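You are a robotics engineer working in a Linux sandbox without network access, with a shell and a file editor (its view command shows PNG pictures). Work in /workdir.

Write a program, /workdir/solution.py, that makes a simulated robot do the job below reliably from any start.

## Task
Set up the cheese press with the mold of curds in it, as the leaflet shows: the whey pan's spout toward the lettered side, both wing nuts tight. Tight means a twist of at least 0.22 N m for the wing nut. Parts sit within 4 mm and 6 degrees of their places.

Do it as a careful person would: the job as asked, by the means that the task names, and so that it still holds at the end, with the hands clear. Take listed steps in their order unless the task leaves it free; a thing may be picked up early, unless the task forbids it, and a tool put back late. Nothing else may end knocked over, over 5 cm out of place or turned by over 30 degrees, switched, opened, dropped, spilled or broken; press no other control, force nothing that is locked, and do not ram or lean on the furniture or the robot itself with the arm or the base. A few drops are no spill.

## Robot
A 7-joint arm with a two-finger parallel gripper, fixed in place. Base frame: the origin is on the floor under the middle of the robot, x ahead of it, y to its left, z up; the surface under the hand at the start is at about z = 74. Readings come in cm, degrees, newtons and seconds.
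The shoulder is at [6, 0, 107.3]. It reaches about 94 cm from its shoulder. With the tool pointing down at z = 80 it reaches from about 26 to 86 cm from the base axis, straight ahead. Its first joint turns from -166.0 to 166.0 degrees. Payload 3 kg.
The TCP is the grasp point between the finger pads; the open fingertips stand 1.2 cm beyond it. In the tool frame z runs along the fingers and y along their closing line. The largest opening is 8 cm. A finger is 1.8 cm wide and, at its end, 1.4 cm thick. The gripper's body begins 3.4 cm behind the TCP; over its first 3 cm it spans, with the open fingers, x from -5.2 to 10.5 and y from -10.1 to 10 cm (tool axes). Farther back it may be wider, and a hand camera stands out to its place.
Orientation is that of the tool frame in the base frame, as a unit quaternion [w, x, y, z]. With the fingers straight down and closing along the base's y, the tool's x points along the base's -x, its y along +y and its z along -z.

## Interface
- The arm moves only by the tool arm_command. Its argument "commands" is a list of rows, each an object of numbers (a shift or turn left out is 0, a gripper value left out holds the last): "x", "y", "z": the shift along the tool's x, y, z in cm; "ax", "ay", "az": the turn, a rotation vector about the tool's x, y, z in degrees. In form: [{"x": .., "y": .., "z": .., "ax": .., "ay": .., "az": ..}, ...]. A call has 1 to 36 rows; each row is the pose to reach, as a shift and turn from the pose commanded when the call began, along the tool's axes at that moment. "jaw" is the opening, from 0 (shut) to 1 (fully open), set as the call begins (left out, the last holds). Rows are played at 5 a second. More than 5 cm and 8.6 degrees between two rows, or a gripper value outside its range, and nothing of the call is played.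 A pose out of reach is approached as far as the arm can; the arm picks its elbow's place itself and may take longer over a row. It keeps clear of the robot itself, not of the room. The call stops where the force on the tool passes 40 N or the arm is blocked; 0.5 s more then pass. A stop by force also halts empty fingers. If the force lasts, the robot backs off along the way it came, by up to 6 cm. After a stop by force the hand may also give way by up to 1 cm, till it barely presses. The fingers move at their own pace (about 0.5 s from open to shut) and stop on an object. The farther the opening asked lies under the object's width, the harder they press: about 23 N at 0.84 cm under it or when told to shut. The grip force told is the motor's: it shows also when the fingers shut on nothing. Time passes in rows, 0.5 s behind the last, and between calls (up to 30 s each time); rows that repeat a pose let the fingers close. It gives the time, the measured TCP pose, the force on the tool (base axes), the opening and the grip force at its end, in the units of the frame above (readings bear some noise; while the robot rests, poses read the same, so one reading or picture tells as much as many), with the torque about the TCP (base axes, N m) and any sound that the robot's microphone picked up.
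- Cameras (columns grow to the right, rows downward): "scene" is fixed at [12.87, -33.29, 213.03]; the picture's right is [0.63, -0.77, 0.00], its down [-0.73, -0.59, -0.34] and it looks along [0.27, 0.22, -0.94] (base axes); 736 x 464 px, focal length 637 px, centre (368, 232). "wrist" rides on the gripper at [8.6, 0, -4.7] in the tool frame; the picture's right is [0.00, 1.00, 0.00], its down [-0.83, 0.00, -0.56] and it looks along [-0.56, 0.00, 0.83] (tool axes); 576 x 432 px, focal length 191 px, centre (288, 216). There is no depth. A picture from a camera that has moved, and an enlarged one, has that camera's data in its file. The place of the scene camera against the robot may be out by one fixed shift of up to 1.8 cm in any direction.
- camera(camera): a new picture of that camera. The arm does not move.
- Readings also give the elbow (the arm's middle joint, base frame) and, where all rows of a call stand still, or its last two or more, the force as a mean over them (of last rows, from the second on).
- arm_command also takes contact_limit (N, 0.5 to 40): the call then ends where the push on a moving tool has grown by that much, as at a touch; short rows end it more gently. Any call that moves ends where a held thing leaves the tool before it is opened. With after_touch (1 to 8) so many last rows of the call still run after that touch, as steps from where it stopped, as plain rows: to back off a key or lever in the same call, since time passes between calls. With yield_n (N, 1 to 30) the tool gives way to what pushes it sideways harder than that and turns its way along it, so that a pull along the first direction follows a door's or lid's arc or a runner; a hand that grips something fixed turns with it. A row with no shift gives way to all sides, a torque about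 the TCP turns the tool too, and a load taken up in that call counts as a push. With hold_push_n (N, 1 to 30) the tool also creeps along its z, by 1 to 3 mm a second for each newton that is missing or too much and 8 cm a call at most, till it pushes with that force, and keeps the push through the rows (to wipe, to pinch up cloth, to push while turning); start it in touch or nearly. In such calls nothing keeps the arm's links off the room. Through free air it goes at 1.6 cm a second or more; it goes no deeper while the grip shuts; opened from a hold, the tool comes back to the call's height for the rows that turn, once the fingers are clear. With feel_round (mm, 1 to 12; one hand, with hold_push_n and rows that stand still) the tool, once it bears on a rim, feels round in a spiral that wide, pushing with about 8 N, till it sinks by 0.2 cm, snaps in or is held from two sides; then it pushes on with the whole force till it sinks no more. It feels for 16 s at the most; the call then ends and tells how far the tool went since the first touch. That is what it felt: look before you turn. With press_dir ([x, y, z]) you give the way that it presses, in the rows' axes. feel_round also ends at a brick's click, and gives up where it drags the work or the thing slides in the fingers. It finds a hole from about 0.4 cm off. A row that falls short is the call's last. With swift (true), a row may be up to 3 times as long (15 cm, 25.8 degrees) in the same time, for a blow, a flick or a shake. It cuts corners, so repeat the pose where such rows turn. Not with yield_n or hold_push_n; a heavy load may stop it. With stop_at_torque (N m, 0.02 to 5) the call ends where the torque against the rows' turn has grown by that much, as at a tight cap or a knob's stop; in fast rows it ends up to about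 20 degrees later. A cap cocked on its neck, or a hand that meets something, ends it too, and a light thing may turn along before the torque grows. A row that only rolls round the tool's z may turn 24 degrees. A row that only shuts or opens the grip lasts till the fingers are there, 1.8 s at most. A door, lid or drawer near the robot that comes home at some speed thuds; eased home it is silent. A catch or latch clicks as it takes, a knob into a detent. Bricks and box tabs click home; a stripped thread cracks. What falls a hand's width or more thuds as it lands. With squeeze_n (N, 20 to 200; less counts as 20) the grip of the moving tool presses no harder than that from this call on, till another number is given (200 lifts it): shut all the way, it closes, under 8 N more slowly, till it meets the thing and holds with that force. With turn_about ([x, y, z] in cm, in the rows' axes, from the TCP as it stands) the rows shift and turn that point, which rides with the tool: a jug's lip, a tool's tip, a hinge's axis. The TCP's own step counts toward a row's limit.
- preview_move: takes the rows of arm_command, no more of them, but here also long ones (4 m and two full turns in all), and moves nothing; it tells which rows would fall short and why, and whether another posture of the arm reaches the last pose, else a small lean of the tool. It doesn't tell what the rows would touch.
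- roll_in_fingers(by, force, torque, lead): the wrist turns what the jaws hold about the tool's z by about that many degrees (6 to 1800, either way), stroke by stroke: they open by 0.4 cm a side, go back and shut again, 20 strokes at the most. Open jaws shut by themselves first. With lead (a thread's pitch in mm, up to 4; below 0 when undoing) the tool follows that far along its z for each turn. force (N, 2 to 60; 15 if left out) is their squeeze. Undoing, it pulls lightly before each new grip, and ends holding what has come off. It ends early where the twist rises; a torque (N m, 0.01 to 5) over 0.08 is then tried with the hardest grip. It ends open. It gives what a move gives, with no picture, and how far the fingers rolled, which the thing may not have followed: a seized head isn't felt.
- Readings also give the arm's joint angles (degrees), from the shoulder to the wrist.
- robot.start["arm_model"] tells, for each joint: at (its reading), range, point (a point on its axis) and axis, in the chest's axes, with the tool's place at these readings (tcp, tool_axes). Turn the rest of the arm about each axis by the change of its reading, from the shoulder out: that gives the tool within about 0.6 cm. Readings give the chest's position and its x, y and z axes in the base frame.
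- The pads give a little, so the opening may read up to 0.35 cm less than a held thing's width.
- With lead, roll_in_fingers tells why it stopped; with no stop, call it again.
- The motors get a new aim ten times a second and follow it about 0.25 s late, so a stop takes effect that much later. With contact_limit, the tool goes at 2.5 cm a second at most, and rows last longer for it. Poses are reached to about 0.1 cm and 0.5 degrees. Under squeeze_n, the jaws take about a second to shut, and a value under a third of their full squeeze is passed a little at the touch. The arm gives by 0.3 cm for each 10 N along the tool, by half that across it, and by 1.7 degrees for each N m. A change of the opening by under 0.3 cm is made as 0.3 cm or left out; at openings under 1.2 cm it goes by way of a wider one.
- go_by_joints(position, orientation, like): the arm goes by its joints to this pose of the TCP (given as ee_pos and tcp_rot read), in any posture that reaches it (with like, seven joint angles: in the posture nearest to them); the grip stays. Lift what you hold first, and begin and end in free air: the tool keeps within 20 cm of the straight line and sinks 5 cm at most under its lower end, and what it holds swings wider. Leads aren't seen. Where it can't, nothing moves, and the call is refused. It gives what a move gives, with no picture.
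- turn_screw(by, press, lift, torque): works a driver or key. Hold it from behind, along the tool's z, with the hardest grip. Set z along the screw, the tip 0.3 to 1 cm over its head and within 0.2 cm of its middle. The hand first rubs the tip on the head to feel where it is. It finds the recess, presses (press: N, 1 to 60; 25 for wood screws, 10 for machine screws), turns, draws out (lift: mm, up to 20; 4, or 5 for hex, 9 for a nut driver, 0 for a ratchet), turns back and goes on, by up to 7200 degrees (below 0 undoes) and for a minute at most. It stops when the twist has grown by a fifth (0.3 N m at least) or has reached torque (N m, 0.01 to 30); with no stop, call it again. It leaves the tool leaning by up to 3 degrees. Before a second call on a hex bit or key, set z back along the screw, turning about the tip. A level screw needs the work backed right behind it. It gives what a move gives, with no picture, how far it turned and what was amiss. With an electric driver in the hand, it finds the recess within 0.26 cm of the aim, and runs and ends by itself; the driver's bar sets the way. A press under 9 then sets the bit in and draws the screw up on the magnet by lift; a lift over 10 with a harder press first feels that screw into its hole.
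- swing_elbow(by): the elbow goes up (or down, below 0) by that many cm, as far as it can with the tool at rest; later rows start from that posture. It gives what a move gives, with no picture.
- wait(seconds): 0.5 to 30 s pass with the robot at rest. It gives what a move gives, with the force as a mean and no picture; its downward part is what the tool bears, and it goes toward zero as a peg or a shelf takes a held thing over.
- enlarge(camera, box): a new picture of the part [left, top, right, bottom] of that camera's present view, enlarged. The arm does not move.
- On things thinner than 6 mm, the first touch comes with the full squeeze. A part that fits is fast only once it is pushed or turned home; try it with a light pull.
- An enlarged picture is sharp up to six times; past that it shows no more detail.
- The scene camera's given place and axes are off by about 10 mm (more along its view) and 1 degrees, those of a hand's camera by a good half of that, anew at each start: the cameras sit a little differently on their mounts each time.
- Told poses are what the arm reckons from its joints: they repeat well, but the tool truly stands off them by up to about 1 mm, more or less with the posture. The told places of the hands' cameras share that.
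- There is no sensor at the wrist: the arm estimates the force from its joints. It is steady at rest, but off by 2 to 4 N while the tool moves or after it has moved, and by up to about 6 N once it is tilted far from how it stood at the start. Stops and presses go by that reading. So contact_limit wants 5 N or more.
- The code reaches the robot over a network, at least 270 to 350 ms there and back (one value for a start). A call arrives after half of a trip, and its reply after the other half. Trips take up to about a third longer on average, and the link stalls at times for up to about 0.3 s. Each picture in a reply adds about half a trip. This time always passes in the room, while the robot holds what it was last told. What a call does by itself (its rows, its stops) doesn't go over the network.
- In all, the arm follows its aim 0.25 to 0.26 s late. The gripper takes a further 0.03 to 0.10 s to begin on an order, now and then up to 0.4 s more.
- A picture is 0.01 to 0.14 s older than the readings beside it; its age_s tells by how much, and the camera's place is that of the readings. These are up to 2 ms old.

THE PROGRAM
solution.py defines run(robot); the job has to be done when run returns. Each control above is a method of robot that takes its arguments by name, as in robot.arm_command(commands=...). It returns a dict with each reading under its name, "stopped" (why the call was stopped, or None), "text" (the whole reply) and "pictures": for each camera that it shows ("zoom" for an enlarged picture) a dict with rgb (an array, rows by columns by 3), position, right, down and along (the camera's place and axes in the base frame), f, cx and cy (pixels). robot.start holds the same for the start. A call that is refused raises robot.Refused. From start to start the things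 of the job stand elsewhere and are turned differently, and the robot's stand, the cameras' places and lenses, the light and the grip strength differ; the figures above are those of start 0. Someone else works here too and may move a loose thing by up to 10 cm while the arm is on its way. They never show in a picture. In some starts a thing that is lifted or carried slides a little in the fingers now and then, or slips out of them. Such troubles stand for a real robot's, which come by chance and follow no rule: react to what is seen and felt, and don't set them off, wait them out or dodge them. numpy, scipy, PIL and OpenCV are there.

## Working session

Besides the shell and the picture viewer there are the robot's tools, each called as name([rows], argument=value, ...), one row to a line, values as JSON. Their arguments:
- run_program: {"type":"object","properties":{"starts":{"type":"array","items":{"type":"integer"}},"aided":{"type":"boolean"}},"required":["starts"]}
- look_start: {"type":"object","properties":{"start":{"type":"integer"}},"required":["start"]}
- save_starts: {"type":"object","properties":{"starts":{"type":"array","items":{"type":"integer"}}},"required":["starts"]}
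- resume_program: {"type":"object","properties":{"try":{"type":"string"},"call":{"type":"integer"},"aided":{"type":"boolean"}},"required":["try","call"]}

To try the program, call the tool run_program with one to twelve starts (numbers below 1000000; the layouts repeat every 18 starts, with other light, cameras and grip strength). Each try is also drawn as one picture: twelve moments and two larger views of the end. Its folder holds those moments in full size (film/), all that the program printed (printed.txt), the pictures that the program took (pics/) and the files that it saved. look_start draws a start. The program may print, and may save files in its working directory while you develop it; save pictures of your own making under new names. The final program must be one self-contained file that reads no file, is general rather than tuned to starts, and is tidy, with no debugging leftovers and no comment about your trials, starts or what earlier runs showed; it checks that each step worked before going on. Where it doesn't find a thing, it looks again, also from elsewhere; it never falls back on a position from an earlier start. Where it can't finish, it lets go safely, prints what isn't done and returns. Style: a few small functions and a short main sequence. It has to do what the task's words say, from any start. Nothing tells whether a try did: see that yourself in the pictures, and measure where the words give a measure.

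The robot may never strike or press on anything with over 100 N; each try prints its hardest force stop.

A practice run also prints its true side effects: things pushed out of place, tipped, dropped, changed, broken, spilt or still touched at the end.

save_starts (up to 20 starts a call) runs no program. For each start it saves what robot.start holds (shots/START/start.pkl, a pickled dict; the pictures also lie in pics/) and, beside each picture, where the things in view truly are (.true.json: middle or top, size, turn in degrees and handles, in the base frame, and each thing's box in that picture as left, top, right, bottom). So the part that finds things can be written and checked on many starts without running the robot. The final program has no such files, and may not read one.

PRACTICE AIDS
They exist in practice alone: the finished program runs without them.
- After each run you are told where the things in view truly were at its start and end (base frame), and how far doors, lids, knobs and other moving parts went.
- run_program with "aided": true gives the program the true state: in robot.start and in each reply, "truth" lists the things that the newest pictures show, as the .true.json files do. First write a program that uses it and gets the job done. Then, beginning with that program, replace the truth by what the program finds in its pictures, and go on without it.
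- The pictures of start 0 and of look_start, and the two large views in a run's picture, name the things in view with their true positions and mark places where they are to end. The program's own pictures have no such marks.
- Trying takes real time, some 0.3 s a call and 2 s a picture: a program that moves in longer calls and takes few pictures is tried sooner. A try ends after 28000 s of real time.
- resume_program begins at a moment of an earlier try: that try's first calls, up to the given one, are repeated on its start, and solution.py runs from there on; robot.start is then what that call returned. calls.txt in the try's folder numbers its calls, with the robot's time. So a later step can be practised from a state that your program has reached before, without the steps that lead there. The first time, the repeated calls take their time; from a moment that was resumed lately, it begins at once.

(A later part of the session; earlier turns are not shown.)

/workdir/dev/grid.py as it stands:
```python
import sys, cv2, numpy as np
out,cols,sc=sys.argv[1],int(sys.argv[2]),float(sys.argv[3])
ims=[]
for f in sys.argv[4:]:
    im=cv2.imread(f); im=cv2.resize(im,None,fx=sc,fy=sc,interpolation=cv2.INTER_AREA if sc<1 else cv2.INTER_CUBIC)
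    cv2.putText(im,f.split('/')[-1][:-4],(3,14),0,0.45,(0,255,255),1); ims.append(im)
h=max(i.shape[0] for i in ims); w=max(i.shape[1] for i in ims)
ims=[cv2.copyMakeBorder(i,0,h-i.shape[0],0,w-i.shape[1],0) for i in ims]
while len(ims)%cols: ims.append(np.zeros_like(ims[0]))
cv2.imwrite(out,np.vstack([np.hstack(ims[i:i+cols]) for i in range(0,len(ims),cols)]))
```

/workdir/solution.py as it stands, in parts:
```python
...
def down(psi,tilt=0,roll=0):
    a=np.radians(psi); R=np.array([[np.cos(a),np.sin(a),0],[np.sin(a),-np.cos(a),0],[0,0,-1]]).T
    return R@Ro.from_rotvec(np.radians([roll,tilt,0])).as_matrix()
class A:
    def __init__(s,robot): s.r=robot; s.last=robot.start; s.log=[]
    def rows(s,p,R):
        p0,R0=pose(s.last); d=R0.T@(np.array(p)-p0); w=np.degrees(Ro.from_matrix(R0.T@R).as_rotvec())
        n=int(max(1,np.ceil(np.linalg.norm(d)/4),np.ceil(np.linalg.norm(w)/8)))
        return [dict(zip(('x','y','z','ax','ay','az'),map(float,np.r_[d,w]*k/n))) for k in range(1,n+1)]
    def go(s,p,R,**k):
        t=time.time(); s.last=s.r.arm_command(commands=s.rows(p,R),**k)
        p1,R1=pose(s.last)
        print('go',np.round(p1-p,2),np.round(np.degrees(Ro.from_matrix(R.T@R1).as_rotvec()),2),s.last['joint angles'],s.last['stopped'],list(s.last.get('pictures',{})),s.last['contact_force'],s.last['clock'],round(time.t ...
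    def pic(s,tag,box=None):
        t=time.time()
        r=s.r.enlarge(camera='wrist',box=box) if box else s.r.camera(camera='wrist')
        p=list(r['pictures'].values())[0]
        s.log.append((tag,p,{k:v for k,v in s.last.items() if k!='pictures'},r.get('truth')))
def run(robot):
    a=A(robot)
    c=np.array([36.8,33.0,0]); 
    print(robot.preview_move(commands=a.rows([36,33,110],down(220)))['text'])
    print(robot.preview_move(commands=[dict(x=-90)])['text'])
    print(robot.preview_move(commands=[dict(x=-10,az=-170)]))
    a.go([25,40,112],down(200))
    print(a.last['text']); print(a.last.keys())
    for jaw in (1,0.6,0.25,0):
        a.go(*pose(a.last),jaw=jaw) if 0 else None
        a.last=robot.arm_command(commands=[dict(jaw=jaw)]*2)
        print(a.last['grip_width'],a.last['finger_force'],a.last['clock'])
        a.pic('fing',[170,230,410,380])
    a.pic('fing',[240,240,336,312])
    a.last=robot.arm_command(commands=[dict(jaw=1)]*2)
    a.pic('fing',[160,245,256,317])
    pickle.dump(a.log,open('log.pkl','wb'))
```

run_program(starts=[4], aided=true)

```text
start 4: the program crashed; ended at 4 s after 5 calls; force stops 0; side effects: none; picture: runs/005_start4/film.png
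truly, at the start (base frame, cm): cheese press middle [36.8, 33.0, 85.5], turned -44.0 degrees; whey pan middle [18.7, 47.8, 75.0], turned -31.0 degrees; cheese mold middle [57.5, 22.0, 78.1], turned -26.0 degrees; follower disc middle [56.8, 3.0, 75.6], turned -53.0 degrees; pusher block middle [5.2, 57.0, 76.2], turned -135.0 degrees; pressure bar middle [29.2, 63.1, 74.9], turned -72.0 degrees; press spring middle [33.3, 20.2, 75.7], turned 168.0 degrees; press spring middle [76.0, 2.1, 75.7], turned -33.0 degrees; top bar middle [50.2, 56.3, 74.8], turned -155.0 degrees; wing nut middle [54.0, 36.9, 75.2], turned -154.0 degrees; wing nut middle [69.2, 17.6, 75.2], turned -162.0 degrees
truly, at the end (base frame, cm): cheese press middle [36.8, 33.0, 85.5], turned -44.0 degrees; whey pan middle [18.7, 47.8, 75.0], turned -31.0 degrees; cheese mold middle [57.5, 22.0, 78.1], turned -26.0 degrees; follower disc middle [56.8, 3.0, 75.6], turned -53.0 degrees; pusher block middle [5.2, 57.0, 76.2], turned -135.0 degrees; pressure bar middle [29.2, 63.1, 74.9], turned -72.0 degrees; press spring middle [33.3, 20.2, 75.7], turned 168.0 degrees; press spring middle [76.0, 2.1, 75.7], turned -33.0 degrees; top bar middle [50.2, 56.3, 74.8], turned -155.0 degrees; wing nut middle [54.0, 36.9, 75.2], turned -154.0 degrees; wing nut middle [69.2, 17.6, 75.2], turned -162.0 degrees
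8, 3.0, 75.6], 'size': [9.6, 9.6, 3.3], 'yaw': -53.0, 'tilt': 0, 'foot_top_z': [74.0, 77.3]}, {'name': 'pusher block', 'centre': [5.2, 57.0, 76.2], 'size': [5.4, 5.4, 4.4], 'yaw': -135.0, 'tilt': 0, 'foot_top_z': [74.0, 78.4]}, {'name': 'pressure bar', 'centre': [29.2, 63.1, 74.9], 'size': [23.6, 4.2, 1.8], 'yaw': -72.0, 'tilt': 0, 'foot_top_z': [74.0, 75.8]}, {'name': 'press spring', 'centre': [33.3, 20.2, 75.7], 'size': [2.1, 2.0, 3.4], 'yaw': 168.0, 'tilt': 0, 'foot_top_z': [74.0, 77.4]}, {'name': 'press spring', 'centre': [76.0, 2.1, 75.7], 'size': [2.1, 2.0, 3.4], 'yaw': -33.0, 'tilt': 0, 'foot_top_z': [74.0, 77.4]}, {'name': 'top bar', 'centre': [50.2, 56.3, 74.8], 'size': [23.6, 3.0, 1.6], 'yaw': -155.0, 'tilt': 0, 'foot_top_z': [74.0, 75.6]}, {'name': 'wing nut', 'centre': [54.0, 36.9, 75.2], 'size': [4.8, 2.2, 2.4], 'yaw': -154.0, 'tilt': 0, 'foot_top_z': [74.0, 76.4]}, {'name': 'wing nut', 'centre': [69.2, 17.6, 75.2], 'size': [4.8, 2.2, 2.4], 'yaw': -162.0, 'tilt': 0, 'foot_top_z': [74.0, 76.4]}], 'pictures': {}}
go [-0.03 -0.05  0.02] [-0.21 -0.15 -0.04] [61.9, -20.4, 2.4, 132.9, 1.0, 67.3, 43.8] None [] [-1.2, 1.3, -0.3] 3.2 1.0
clock: 3.2
ee_pos: [24.97, 39.95, 112.02]
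tcp_rot: [0.001, -0.174, 0.985, 0.002]
contact_force: [-1.2, 1.3, -0.3]
moment: [-0.09, -0.1, -0.04]
grip_width: 8.02
finger_force: 0.0
joint angles: [61.9, -20.4, 2.4, 132.9, 1.0, 67.3, 43.8]
elbow: [4.21, -2.69, 139.82]
joints allow a turn about the tool's z of: [80.0, -300.0]
chest position: [-0.0, 0.01, 107.3]
chest axes: [[1.0, -0.0001, 0.0], [0.0001, 1.0, 0.0], [0.0, 0.0, 1.0]]
dict_keys(['stopped', 'text', 'clock', 'ee_pos', 'tcp_rot', 'contact_force', 'moment', 'grip_width', 'finger_force', 'joint angles', 'elbow', "joints allow a turn about the tool's z of", 'chest position', 'chest axes', 'truth', 'pictures'])
Traceback (most recent call last):
  File "solution.py", line 33, in run
    a.last=robot.arm_command(commands=[dict(jaw=jaw)]*2)
           ~~~~~~~~~~~~~~~~~^^^^^^^^^^^^^^^^^^^^^^^^^^^^
Refused: a row must be an object with the names that the interface gives
```

```bash
cd /workdir; head -c 1500 runs/005_start4/printed.txt; python3 - <<'E'
s=open('solution.py').read()
s=s[:s.index('def run(robot):')]
s=s.replace("print('go'","LOG('go'").replace("class A:","def LOG(*a): print(*a,file=open('log.txt','a'))\nclass A:")
s+='''
def camview(tgt,dist,psi,tilt=0,roll=0):
    R=down(psi,tilt,roll); al=R@np.array([-.562,0,.827])
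    return np.array(tgt)-al*dist-R@np.array([8.6,0,-4.7]),R
def run(robot):
    a=A(robot)
    a.go([25,40,112],down(200))
    for jaw in (1,0.6,0.25,0):
        a.last=robot.arm_command(commands=[{}]*2,jaw=jaw)
        LOG(a.last['grip_width'],a.last['finger_force'],a.last['clock'])
        a.pic('fing',[170,230,410,380])
    a.pic('fing',[240,240,336,312])
    a.last=robot.arm_command(commands=[{}]*2,jaw=1)
    a.pic('fing',[160,245,256,317])
    for p,psi,t,r in [([38,33,104],220,0,0),([38,33,104],136,0,0),([38,33,104],60,0,0),([38,33,104],270,0,0),([34,30,106],220,-25,0),([30,40,106],136,-20,15),([30,40,106],200,10,-15),([44,26,104],180,-15,0)]:
        a.go(p,down(psi,t,r)); a.pic('press'); 
    pickle.dump(a.log,open('log.pkl','wb'))
'''
open('solution.py','w').write(s)
E
```

```text
every row is in reach
would fall short: row 1 (row 1: the arm is stretched; short by 28.8 cm and 0.0 degrees; no clear posture reaches the last pose from here)
{'stopped': None, 'text': 'every row is in reach', 'every row is in reach': '', 'truth': [{'name': 'cheese press', 'centre': [36.8, 33.0, 85.5], 'size': [26.0, 16.5, 23.1], 'yaw': -44.0, 'tilt': 0, 'foot_top_z': [74.0, 97.1]}, {'name': 'whey pan', 'centre': [18.7, 47.8, 75.0], 'size': [12.2, 15.5, 2.0], 'yaw': -31.0, 'tilt': 0, 'foot_top_z': [74.0, 76.0]}, {'name': 'cheese mold', 'centre': [57.5, 22.0, 78.1], 'size': [10.5, 10.5, 8.2], 'yaw': -26.0, 'tilt': 0, 'foot_top_z': [74.0, 82.2]}, {'name': 'follower disc', 'centre': [56.8, 3.0, 75.6], 'size': [9.6, 9.6, 3.3], 'yaw': -53.0, 'tilt': 0, 'foot_top_z': [74.0, 77.3]}, {'name': 'pusher block', 'centre': [5.2, 57.0, 76.2], 'size': [5.4, 5.4, 4.4], 'yaw': -135.0, 'tilt': 0, 'foot_top_z': [74.0, 78.4]}, {'name': 'pressure bar', 'centre': [29.2, 63.1, 74.9], 'size': [23.6, 4.2, 1.8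], 'yaw': -72.0, 'tilt': 0, 'foot_top_z': [74.0, 75.8]}, {'name': 'press spring', 'centre': [33.3, 20.2, 75.7], 'size': [2.1, 2.0, 3.4], 'yaw': 168.0, 'tilt': 0, 'foot_top_z': [74.0, 77.4]}, {'name': 'press spring', 'centre': [76.0, 2.1, 75.7], 'size': [2.1, 2.0, 3.4], 'yaw': -33.0, 'tilt': 0, 'foot_top_z': [74.0, 77.4]}, {'name': 'top bar', 'centre': [50.2, 56.3, 74.8], 'size': [23.6, 3.0, 1.6], 'yaw': -155.0, 'tilt': 0, 'foot_top_z': [74.0, 75.6]}, {'name': 'wing nut', 'centre': [54.0, 36.9, 7
```

run_program(starts=[4], aided=true)

```text
start 4: the program ran to its end; ended at 39 s after 28 calls; force stops 0; side effects: none; picture: runs/006_start4/film.png
truly, at the start (base frame, cm): cheese press middle [36.8, 33.0, 85.5], turned -44.0 degrees; whey pan middle [18.7, 47.8, 75.0], turned -31.0 degrees; cheese mold middle [57.5, 22.0, 78.1], turned -26.0 degrees; follower disc middle [56.8, 3.0, 75.6], turned -53.0 degrees; pusher block middle [5.2, 57.0, 76.2], turned -135.0 degrees; pressure bar middle [29.2, 63.1, 74.9], turned -72.0 degrees; press spring middle [33.3, 20.2, 75.7], turned 168.0 degrees; press spring middle [76.0, 2.1, 75.7], turned -33.0 degrees; top bar middle [50.2, 56.3, 74.8], turned -155.0 degrees; wing nut middle [54.0, 36.9, 75.2], turned -154.0 degrees; wing nut middle [69.2, 17.6, 75.2], turned -162.0 degrees
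truly, at the end (base frame, cm): cheese press middle [36.8, 33.0, 85.5], turned -44.0 degrees; cheese mold middle [57.5, 22.0, 78.1], turned -26.0 degrees; follower disc middle [56.8, 3.0, 75.6], turned -53.0 degrees; pusher block middle [5.2, 57.0, 76.2], turned -135.0 degrees; pressure bar middle [29.2, 63.1, 74.9], turned -72.0 degrees; press spring middle [33.3, 20.2, 75.7], turned 168.0 degrees; press spring middle [76.0, 2.1, 75.7], turned -33.0 degrees; top bar middle [50.2, 56.3, 74.8], turned -155.0 degrees; wing nut middle [54.0, 36.9, 75.2], turned -154.0 degrees; wing nut middle [69.2, 17.6, 75.2], turned -162.0 degrees; leaflet middle [80.4, 41.2, 87.3], turned -42.0 degrees
```

```bash
cd /workdir; cat runs/006_start4/log.txt; python3 dev/grid.py dev/a.png 3 0.9 runs/006_start4/pics/*zoom.png;  python3 dev/grid.py dev/b.png 3 0.9 $(ls runs/006_start4/pics/*wrist.png | tail -8); python3 - <<'E'
import pickle, numpy as np
from scipy.spatial.transform import Rotation as Ro
np.set_printoptions(precision=3,suppress=True,linewidth=160)
for tag,p,d,t in pickle.load(open('runs/006_start4/log.pkl','rb')):
    q=d['tcp_rot']; R=Ro.from_quat([*q[1:],q[0]]).as_matrix()
    print(tag,R.T@(p['position']-d['ee_pos']),R.T@p['right'],R.T@p['along'],p['f'],p['cx'],p['cy'],p['rgb'].shape,d['moment'])
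E
```

```text
go [-0.01  0.    0.04] [-0.15  0.21  0.08] [61.9, -20.1, 2.4, 132.6, 1.1, 67.6, 43.7] None [] [0.5, 0.4, 0.7] 2.0 1.0
8.02 0.1 3.4
4.79 0.2 5.5
2.01 0.1 7.5
0.0 20.4 9.5
go [ 0.1   0.01 -0.04] [ 0.11  0.04 -0.13] [58.4, -13.1, -12.2, 137.8, -3.5, 55.0, 8.5] None [] [0.7, -0.5, 1.2] 14.7 1.2
go [0.02 0.03 0.03] [-0.11  0.04  0.41] [47.6, -12.9, -1.6, 137.9, -0.5, 55.0, 90.7] None [] [0.3, 1.1, 0.0] 18.3 1.5
go [-0.06 -0.01 -0.03] [ -0.02   0.26 -18.72] [-27.4, -36.5, 67.1, 135.9, 37.2, 65.3, 118.7] None [] [-0.2, 1.1, -0.4] 21.5 1.3
go [-0.04 -0.02  0.  ] [ 3.600e-01  1.200e-01 -1.688e+02] [-27.2, -36.4, 67.0, 135.9, 37.1, 65.2, 118.7] None [] [0.0, 0.9, -0.4] 23.1 0.7
go [0.01 0.03 0.02] [ 0.06  0.08 -0.15] [25.8, -37.0, 24.8, 161.2, 21.9, 29.7, -7.7] None [] [0.8, -0.4, -1.3] 28.3 2.4
go [ 0.   -0.04 -0.02] [0.24 0.04 0.1 ] [-27.2, -25.6, 84.2, 119.5, 7.6, 81.7, 94.0] None [] [2.0, -0.4, 1.6] 32.1 1.7
go [0.   0.03 0.01] [-0.09 -0.34 -0.47] [8.8, -17.4, 41.8, 134.5, 33.1, 64.0, 12.4] None [] [-0.6, 2.0, -0.6] 35.5 1.3
go [-0.1  -0.06 -0.01] [-0.08  0.64  0.24] [-8.6, -25.4, 45.0, 146.5, 14.5, 40.8, 25.5] None [] [0.5, 1.4, 1.7] 37.9 0.9
fing [ 8.477  0.027 -4.737] [-0.002  1.    -0.   ] [-0.563 -0.001  0.827] 459.3 283.2 2.4 (432, 576, 3) [-0.14, 0.07, 0.13]
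fing [ 8.477  0.027 -4.737] [-0.002  1.    -0.   ] [-0.563 -0.001  0.827] 459.3 283.2 2.4 (432, 576, 3) [-0.12, 0.06, 0.13]
fing [ 8.477  0.027 -4.737] [-0.002  1.    -0.   ] [-0.563 -0.001  0.827] 459.3 283.2 2.4 (432, 576, 3) [-0.13, 0.07, 0.13]
fing [ 8.477  0.027 -4.737] [-0.002  1.    -0.   ] [-0.563 -0.001  0.827] 459.3 283.2 2.4 (432, 576, 3) [-0.13, 0.07, 0.13]
fing [ 8.477  0.027 -4.737] [-0.002  1.    -0.   ] [-0.563 -0.001  0.827] 1148.3 288.0 -144.0 (432, 576, 3) [-0.13, 0.07, 0.13]
fing [ 8.477  0.027 -4.737] [-0.002  1.    -0.   ] [-0.563 -0.001  0.827] 1148.3 768.0 -174.0 (432, 576, 3) [-0.12, 0.07, 0.13]
press [ 8.496  0.049 -4.744] [-0.002  1.     0.003] [-0.565 -0.004  0.825] 191.4 288.0 216.0 (432, 576, 3) [0.06, 0.07, 0.01]
press [ 8.637  0.105 -4.733] [0.002 1.    0.001] [-0.563  0.001  0.827] 191.4 288.0 216.0 (432, 576, 3) [-0.17, -0.1, 0.08]
press [ 8.674  0.032 -4.782] [ 0.001  1.    -0.001] [-0.562  0.001  0.827] 191.4 288.0 216.0 (432, 576, 3) [-0.15, -0.04, 0.05]
press [ 8.677  0.014 -4.752] [-0.     1.    -0.001] [-0.562  0.001  0.827] 191.4 288.0 216.0 (432, 576, 3) [-0.12, -0.03, 0.05]
press [ 8.472  0.065 -4.719] [-0.002  1.     0.   ] [-0.562 -0.001  0.827] 191.4 288.0 216.0 (432, 576, 3) [0.17, 0.03, 0.05]
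press [ 8.618  0.06  -4.812] [ 0.002  1.    -0.002] [-0.561  0.002  0.828] 191.4 288.0 216.0 (432, 576, 3) [0.01, 0.36, -0.13]
press [ 8.493  0.094 -4.765] [-0.004  1.     0.   ] [-0.562 -0.002  0.827] 191.4 288.0 216.0 (432, 576, 3) [-0.16, -0.16, 0.04]
press [ 8.533  0.071 -4.693] [-0.     1.     0.003] [-0.565 -0.002  0.825] 191.4 288.0 216.0 (432, 576, 3) [-0.16, 0.09, 0.07]
```

View /workdir/dev/a.png

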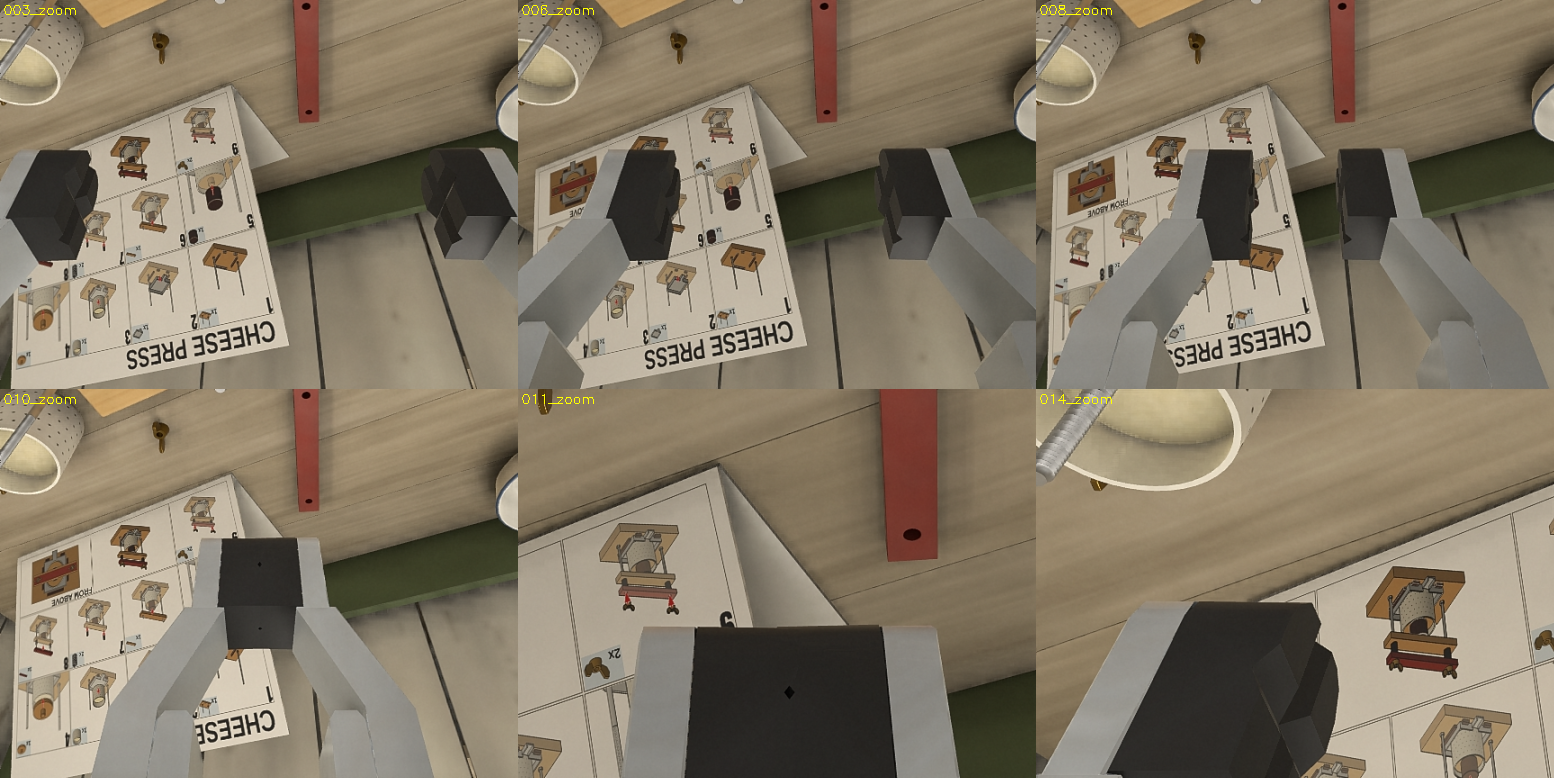

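View /workdir/dev/b.png

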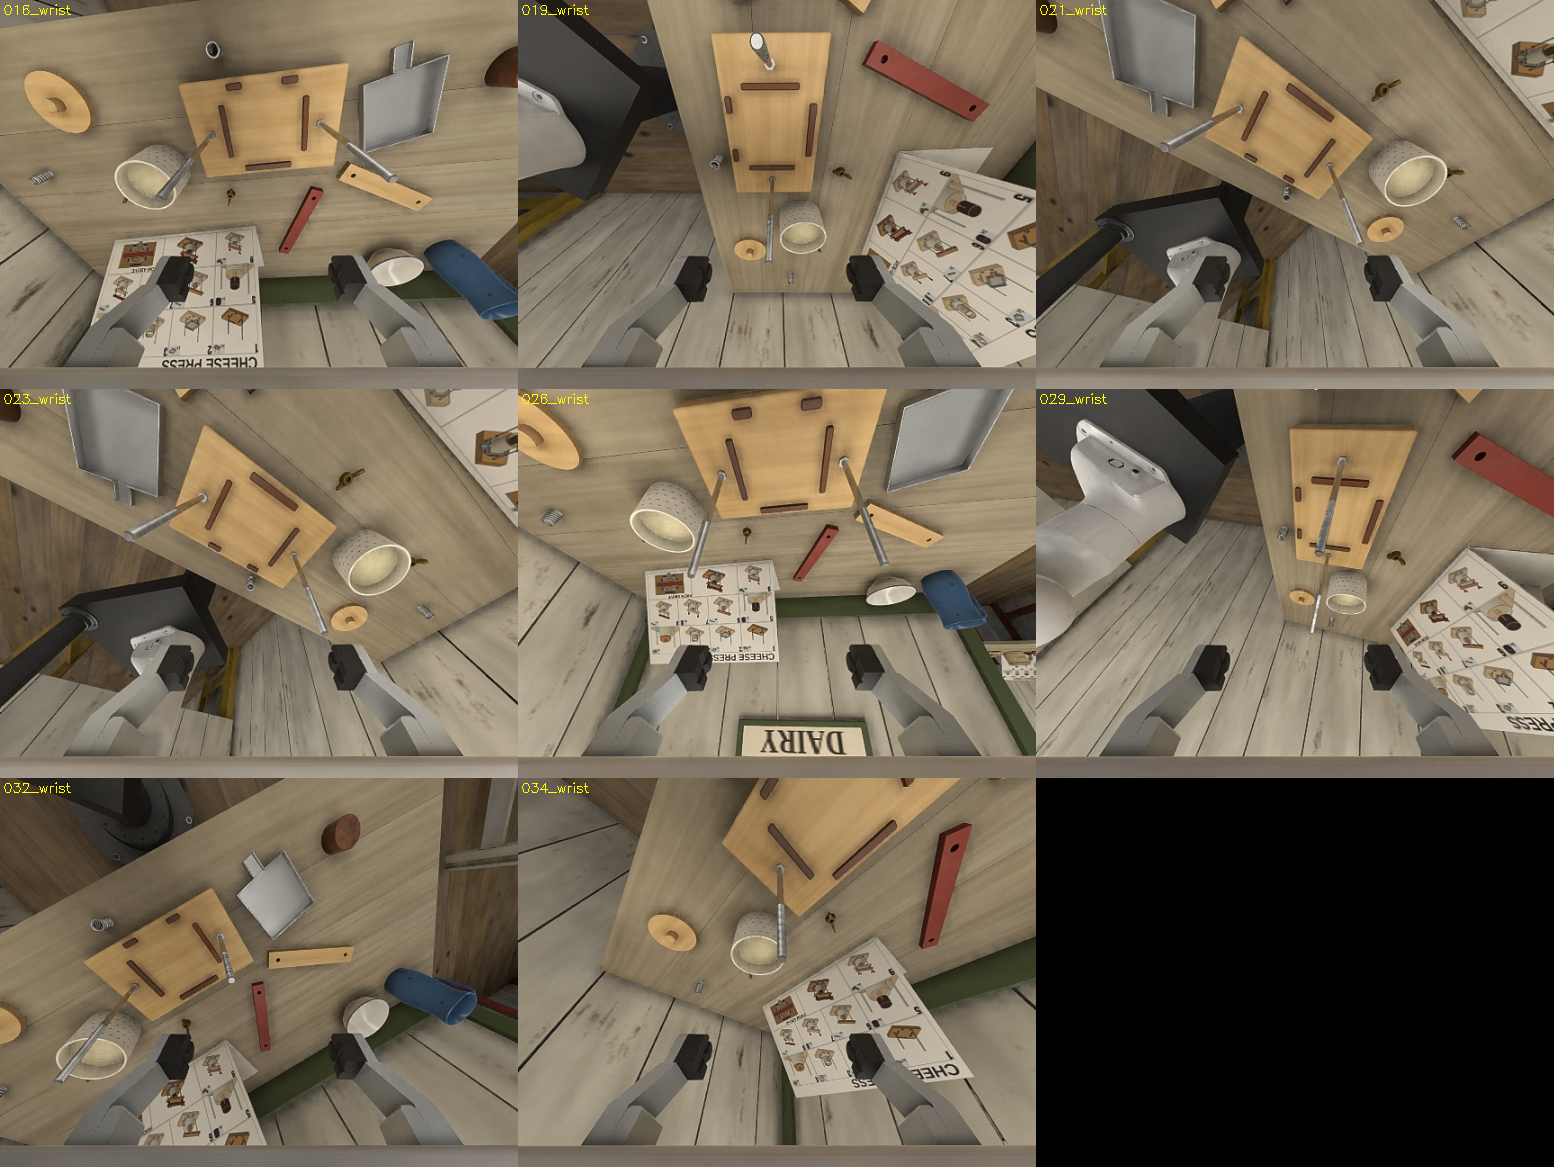

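```bash
cd /workdir; cat > dev/collect.py <<'E'
import numpy as np, cv2, pickle, time
from scipy.spatial.transform import Rotation as Ro
def LOG(*a): print(*a,file=open('log.txt','a'))
def pose(r):
    q=r['tcp_rot']; return np.array(r['ee_pos']),Ro.from_quat([*q[1:],q[0]]).as_matrix()
def down(psi,tilt=0,roll=0):
    a=np.radians(psi); R=np.array([[np.cos(a),np.sin(a),0],[np.sin(a),-np.cos(a),0],[0,0,-1]]).T
    return R@Ro.from_rotvec(np.radians([roll,tilt,0])).as_matrix()
class A:
    def __init__(s,robot): s.r=robot; s.last=robot.start; s.log=[]
    def go(s,p,R):
        az=np.degrees(np.arctan2(p[1],p[0]-6)); psi=np.degrees(np.arctan2(R[1,0],R[0,0]))
        j7=(az-psi+180+209)%360-209
        q=Ro.from_matrix(R).as_quat(); t=time.time()
        try: s.last=s.r.go_by_joints(position=[float(x) for x in p],orientation=[float(q[3]),*map(float,q[:3])],like=[float(az),-10,0,130,0,55,float(np.clip(j7,-205,115))])
        except s.r.Refused as e: LOG('refused',p,e); return False
        p1,R1=pose(s.last)
        LOG('go',np.round(p1-p,2),np.round(np.degrees(Ro.from_matrix(R.T@R1).as_rotvec()),2),s.last['joint angles'],round(az),round(j7),s.last['stopped'],s.last['clock'],round(time.time()-t,1))
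        return True
    def pic(s,tag,box=None,cam='wrist'):
        r=s.r.enlarge(camera=cam,box=[float(b) for b in box]) if box is not None else s.r.camera(camera=cam)
        p=list(r['pictures'].values())[0]
        s.log.append((tag,p,{k:v for k,v in s.last.items() if k!='pictures'},r.get('truth')))
        return p
    def zoom(s,tag,c,rad):
        p,R=pose(s.last); C=p+R@[8.57,0,-4.74]; M=R@np.array([[0,1,0],[-.827,0,-.562],[-.562,0,.827]]).T
        X=M.T@(np.array(c)-C); u=191.4*X[:2]/X[2]+[288,216]; h=max(36,191.4*rad/X[2]*1.1); w=h*4/3
        h=min(h,216); w=min(w,288); u=np.clip(u,[w,h],[576-w,432-h])
        s.pic(tag,[u[0]-w,u[1]-h,u[0]+w,u[1]+h])
def run(robot):
    a=A(robot); T=robot.start['truth']
    pr=[t for t in T if t['name']=='cheese press'][0]; c=np.array(pr['centre']); az=np.degrees(np.arctan2(c[1],c[0]-6))
    e=lambda d: np.array([np.cos(np.radians(d)),np.sin(np.radians(d)),0])
    a.go(np.array([6,0,120])+42*e(az),down(az+180,20)); a.pic('survey'); a.pic('scene',cam='scene')
    a.pic('fing',[170,230,410,380]); 
    for d,tilt,z,back in [(0,0,106,0),(-90,0,104,0),(90,0,104,0),(180,0,106,0),(0,30,108,-3),(-90,25,108,-3),(90,25,108,-3),(0,-20,104,14),(45,0,115,3)]:
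        if a.go(np.array([c[0],c[1],z])+back*e(az+180+d),down(az+180+d,tilt)): a.zoom('press',[c[0],c[1],82],17); a.zoom('press',[c[0],c[1],77],8)
    a.pic('scene',cam='scene')
    for t in T:
        if t['name'] in('cheese press','leaflet','bowl'): continue
        c=np.array(t['centre']); az=np.degrees(np.arctan2(c[1],c[0]-6))
        for d,tilt in [(0,0),(-90,0),(90,20),(170,0)]:
            if a.go(np.array([c[0],c[1],105.]),down(az+180+d,tilt)):
                a.zoom(t['name'],c,max(t['size'])*.65)
    pickle.dump(a.log,open('log.pkl','wb'))
E
cp dev/collect.py solution.py
```

```text
(no output)
```

run_program(starts=[4], aided=true)

```text
start 4: the program ran to its end; ended at 227 s after 112 calls; force stops 0; side effects: none; picture: runs/007_start4/film.png
truly, at the start (base frame, cm): cheese press middle [36.8, 33.0, 85.5], turned -44.0 degrees; whey pan middle [18.7, 47.8, 75.0], turned -31.0 degrees; cheese mold middle [57.5, 22.0, 78.1], turned -26.0 degrees; follower disc middle [56.8, 3.0, 75.6], turned -53.0 degrees; pusher block middle [5.2, 57.0, 76.2], turned -135.0 degrees; pressure bar middle [29.2, 63.1, 74.9], turned -72.0 degrees; press spring middle [33.3, 20.2, 75.7], turned 168.0 degrees; press spring middle [76.0, 2.1, 75.7], turned -33.0 degrees; top bar middle [50.2, 56.3, 74.8], turned -155.0 degrees; wing nut middle [54.0, 36.9, 75.2], turned -154.0 degrees; wing nut middle [69.2, 17.6, 75.2], turned -162.0 degrees
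truly, at the end (base frame, cm): cheese press middle [36.8, 33.0, 85.5], turned -44.0 degrees; whey pan middle [18.7, 47.8, 75.0], turned -31.0 degrees; cheese mold middle [57.5, 22.0, 78.1], turned -26.0 degrees; follower disc middle [56.8, 3.0, 75.6], turned -53.0 degrees; pusher block middle [5.2, 57.0, 76.2], turned -135.0 degrees; pressure bar middle [29.2, 63.1, 74.9], turned -72.0 degrees; press spring middle [33.3, 20.2, 75.7], turned 168.0 degrees; press spring middle [76.0, 2.1, 75.7], turned -33.0 degrees; top bar middle [50.2, 56.3, 74.8], turned -155.0 degrees; wing nut middle [54.0, 36.9, 75.2], turned -154.0 degrees; wing nut middle [69.2, 17.6, 75.2], turned -162.0 degrees; leaflet middle [80.4, 41.2, 87.3], turned -42.0 degrees
```

```bash
cd /workdir; head -14 runs/007_start4/log.txt; grep -c . runs/007_start4/log.txt; grep refused runs/007_start4/log.txt; python3 dev/grid.py dev/a.png 3 0.9 $(ls runs/007_start4/pics/*zoom.png | sed -n '2p;3p;4p;11p;16p;17p')
```

```text
go [-0.03  0.03  0.03] [ 0.05 -0.25  0.2 ] [48.2, -11.9, -1.1, 110.3, -0.2, 101.4, 0.3] 47 0 None 3.0 1.6
go [-0.02 -0.03  0.02] [ 0.01  0.26 -0.21] [43.4, -15.7, 3.4, 137.4, 1.0, 58.5, -1.0] 47 0 None 6.8 1.2
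go [-0.01 -0.03  0.03] [0.26 0.02 0.05] [40.6, -14.5, 6.2, 139.3, 1.9, 55.3, 88.6] 47 90 None 11.0 1.6
go [-0.03  0.02  0.02] [ 0.04  0.11 -0.1 ] [54.1, -14.5, -6.9, 139.4, -2.2, 55.0, -88.4] 47 -90 None 17.3 2.6
go [-0.02  0.01  0.01] [ 0.16  0.2  -0.21] [47.3, -15.8, -0.3, 137.7, 0.0, 58.0, -180.2] 47 -180 None 21.6 1.6
go [ 0.   -0.01  0.01] [-0.18  0.14 -0.09] [39.8, 7.5, 7.5, 105.3, -0.6, 97.3, 0.5] 47 0 None 27.9 2.6
go [ 0.02 -0.02  0.  ] [-0.   -0.06  0.12] [55.3, -14.7, -19.8, 133.5, 21.4, 66.7, 69.8] 43 86 None 31.7 1.4
go [-0.01 -0.05 -0.03] [0.1  0.16 0.03] [38.3, -14.7, 20.2, 133.6, -21.4, 66.7, -69.5] 51 -86 None 37.2 2.1
go [-0.05 -0.04  0.01] [0.06 0.03 0.29] [26.2, -60.4, 25.6, 173.7, 32.4, 47.3, -21.9] 47 0 None 40.6 1.3
go [ 0.07 -0.01 -0.03] [-0.08  0.08  0.03] [42.8, -23.0, 1.1, 130.9, 0.5, 72.2, -48.3] 44 -48 None 43.9 1.2
go [-0.06  0.02 -0.04] [0.34 0.12 0.24] [72.4, -7.6, 2.8, 130.7, 0.1, 57.0, 0.1] 75 0 None 47.8 1.2
go [-0.05 -0.01  0.01] [-0.26 -0.2   0.18] [69.7, -7.9, 5.3, 130.9, 0.7, 56.6, 89.7] 75 90 None 51.5 1.5
go [ 0.   -0.05  0.01] [-0.18  0.01  0.03] [62.0, -6.6, 18.9, 129.7, -20.5, 60.5, -73.6] 75 -90 None 57.0 2.7
go [-0.02 -0.03 -0.04] [-0.1  -0.06  0.03] [71.5, -7.6, 3.5, 130.6, 0.5, 57.1, -170.4] 75 -170 None 60.8 1.9
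50
```

View /workdir/dev/a.png

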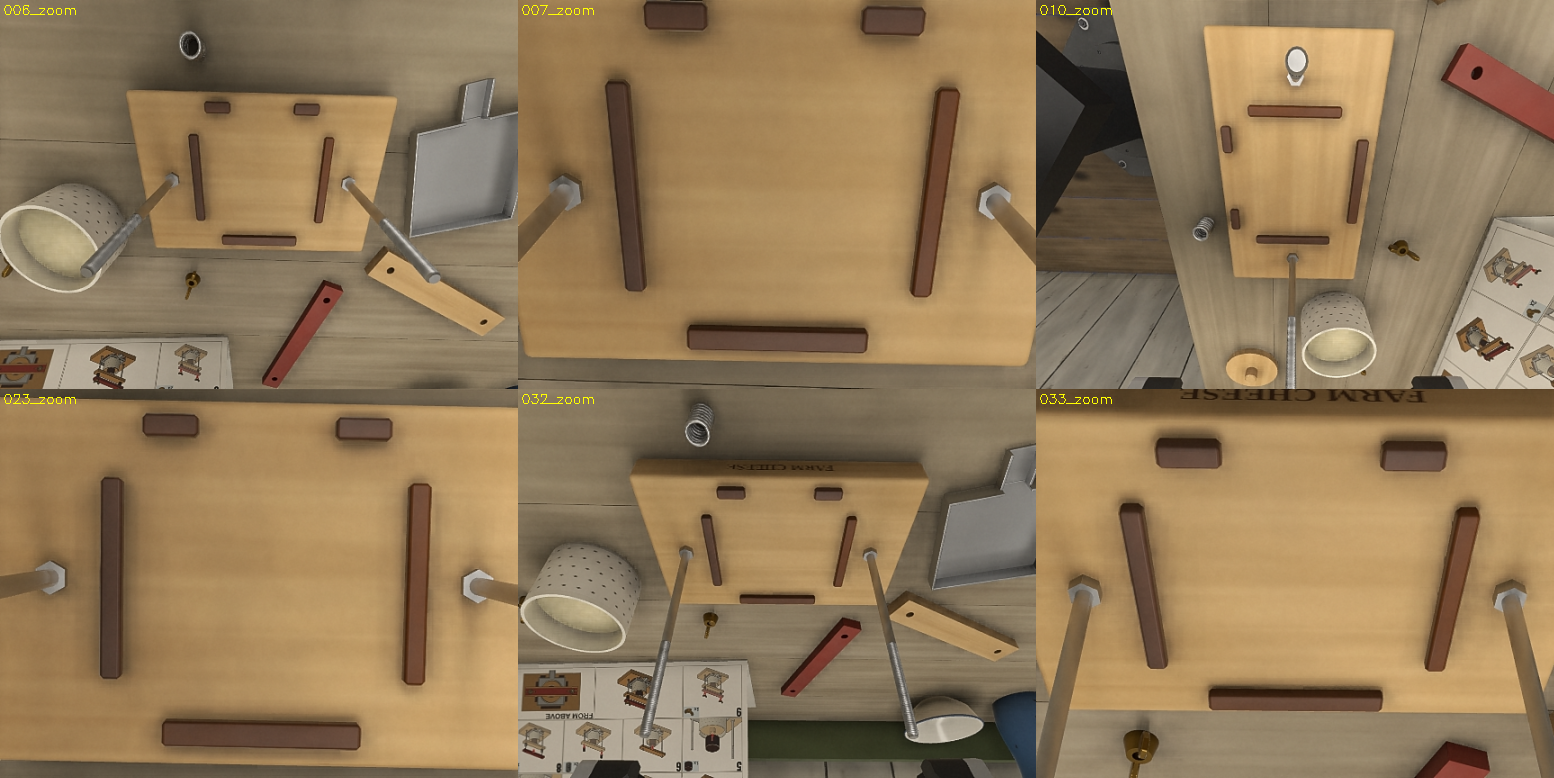

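```bash
cd /workdir; python3 dev/grid.py dev/a.png 6 0.45 $(ls runs/007_start4/pics/*zoom.png | tail -40 | awk 'NR%4!=0' )
```

```text
(no output)
```

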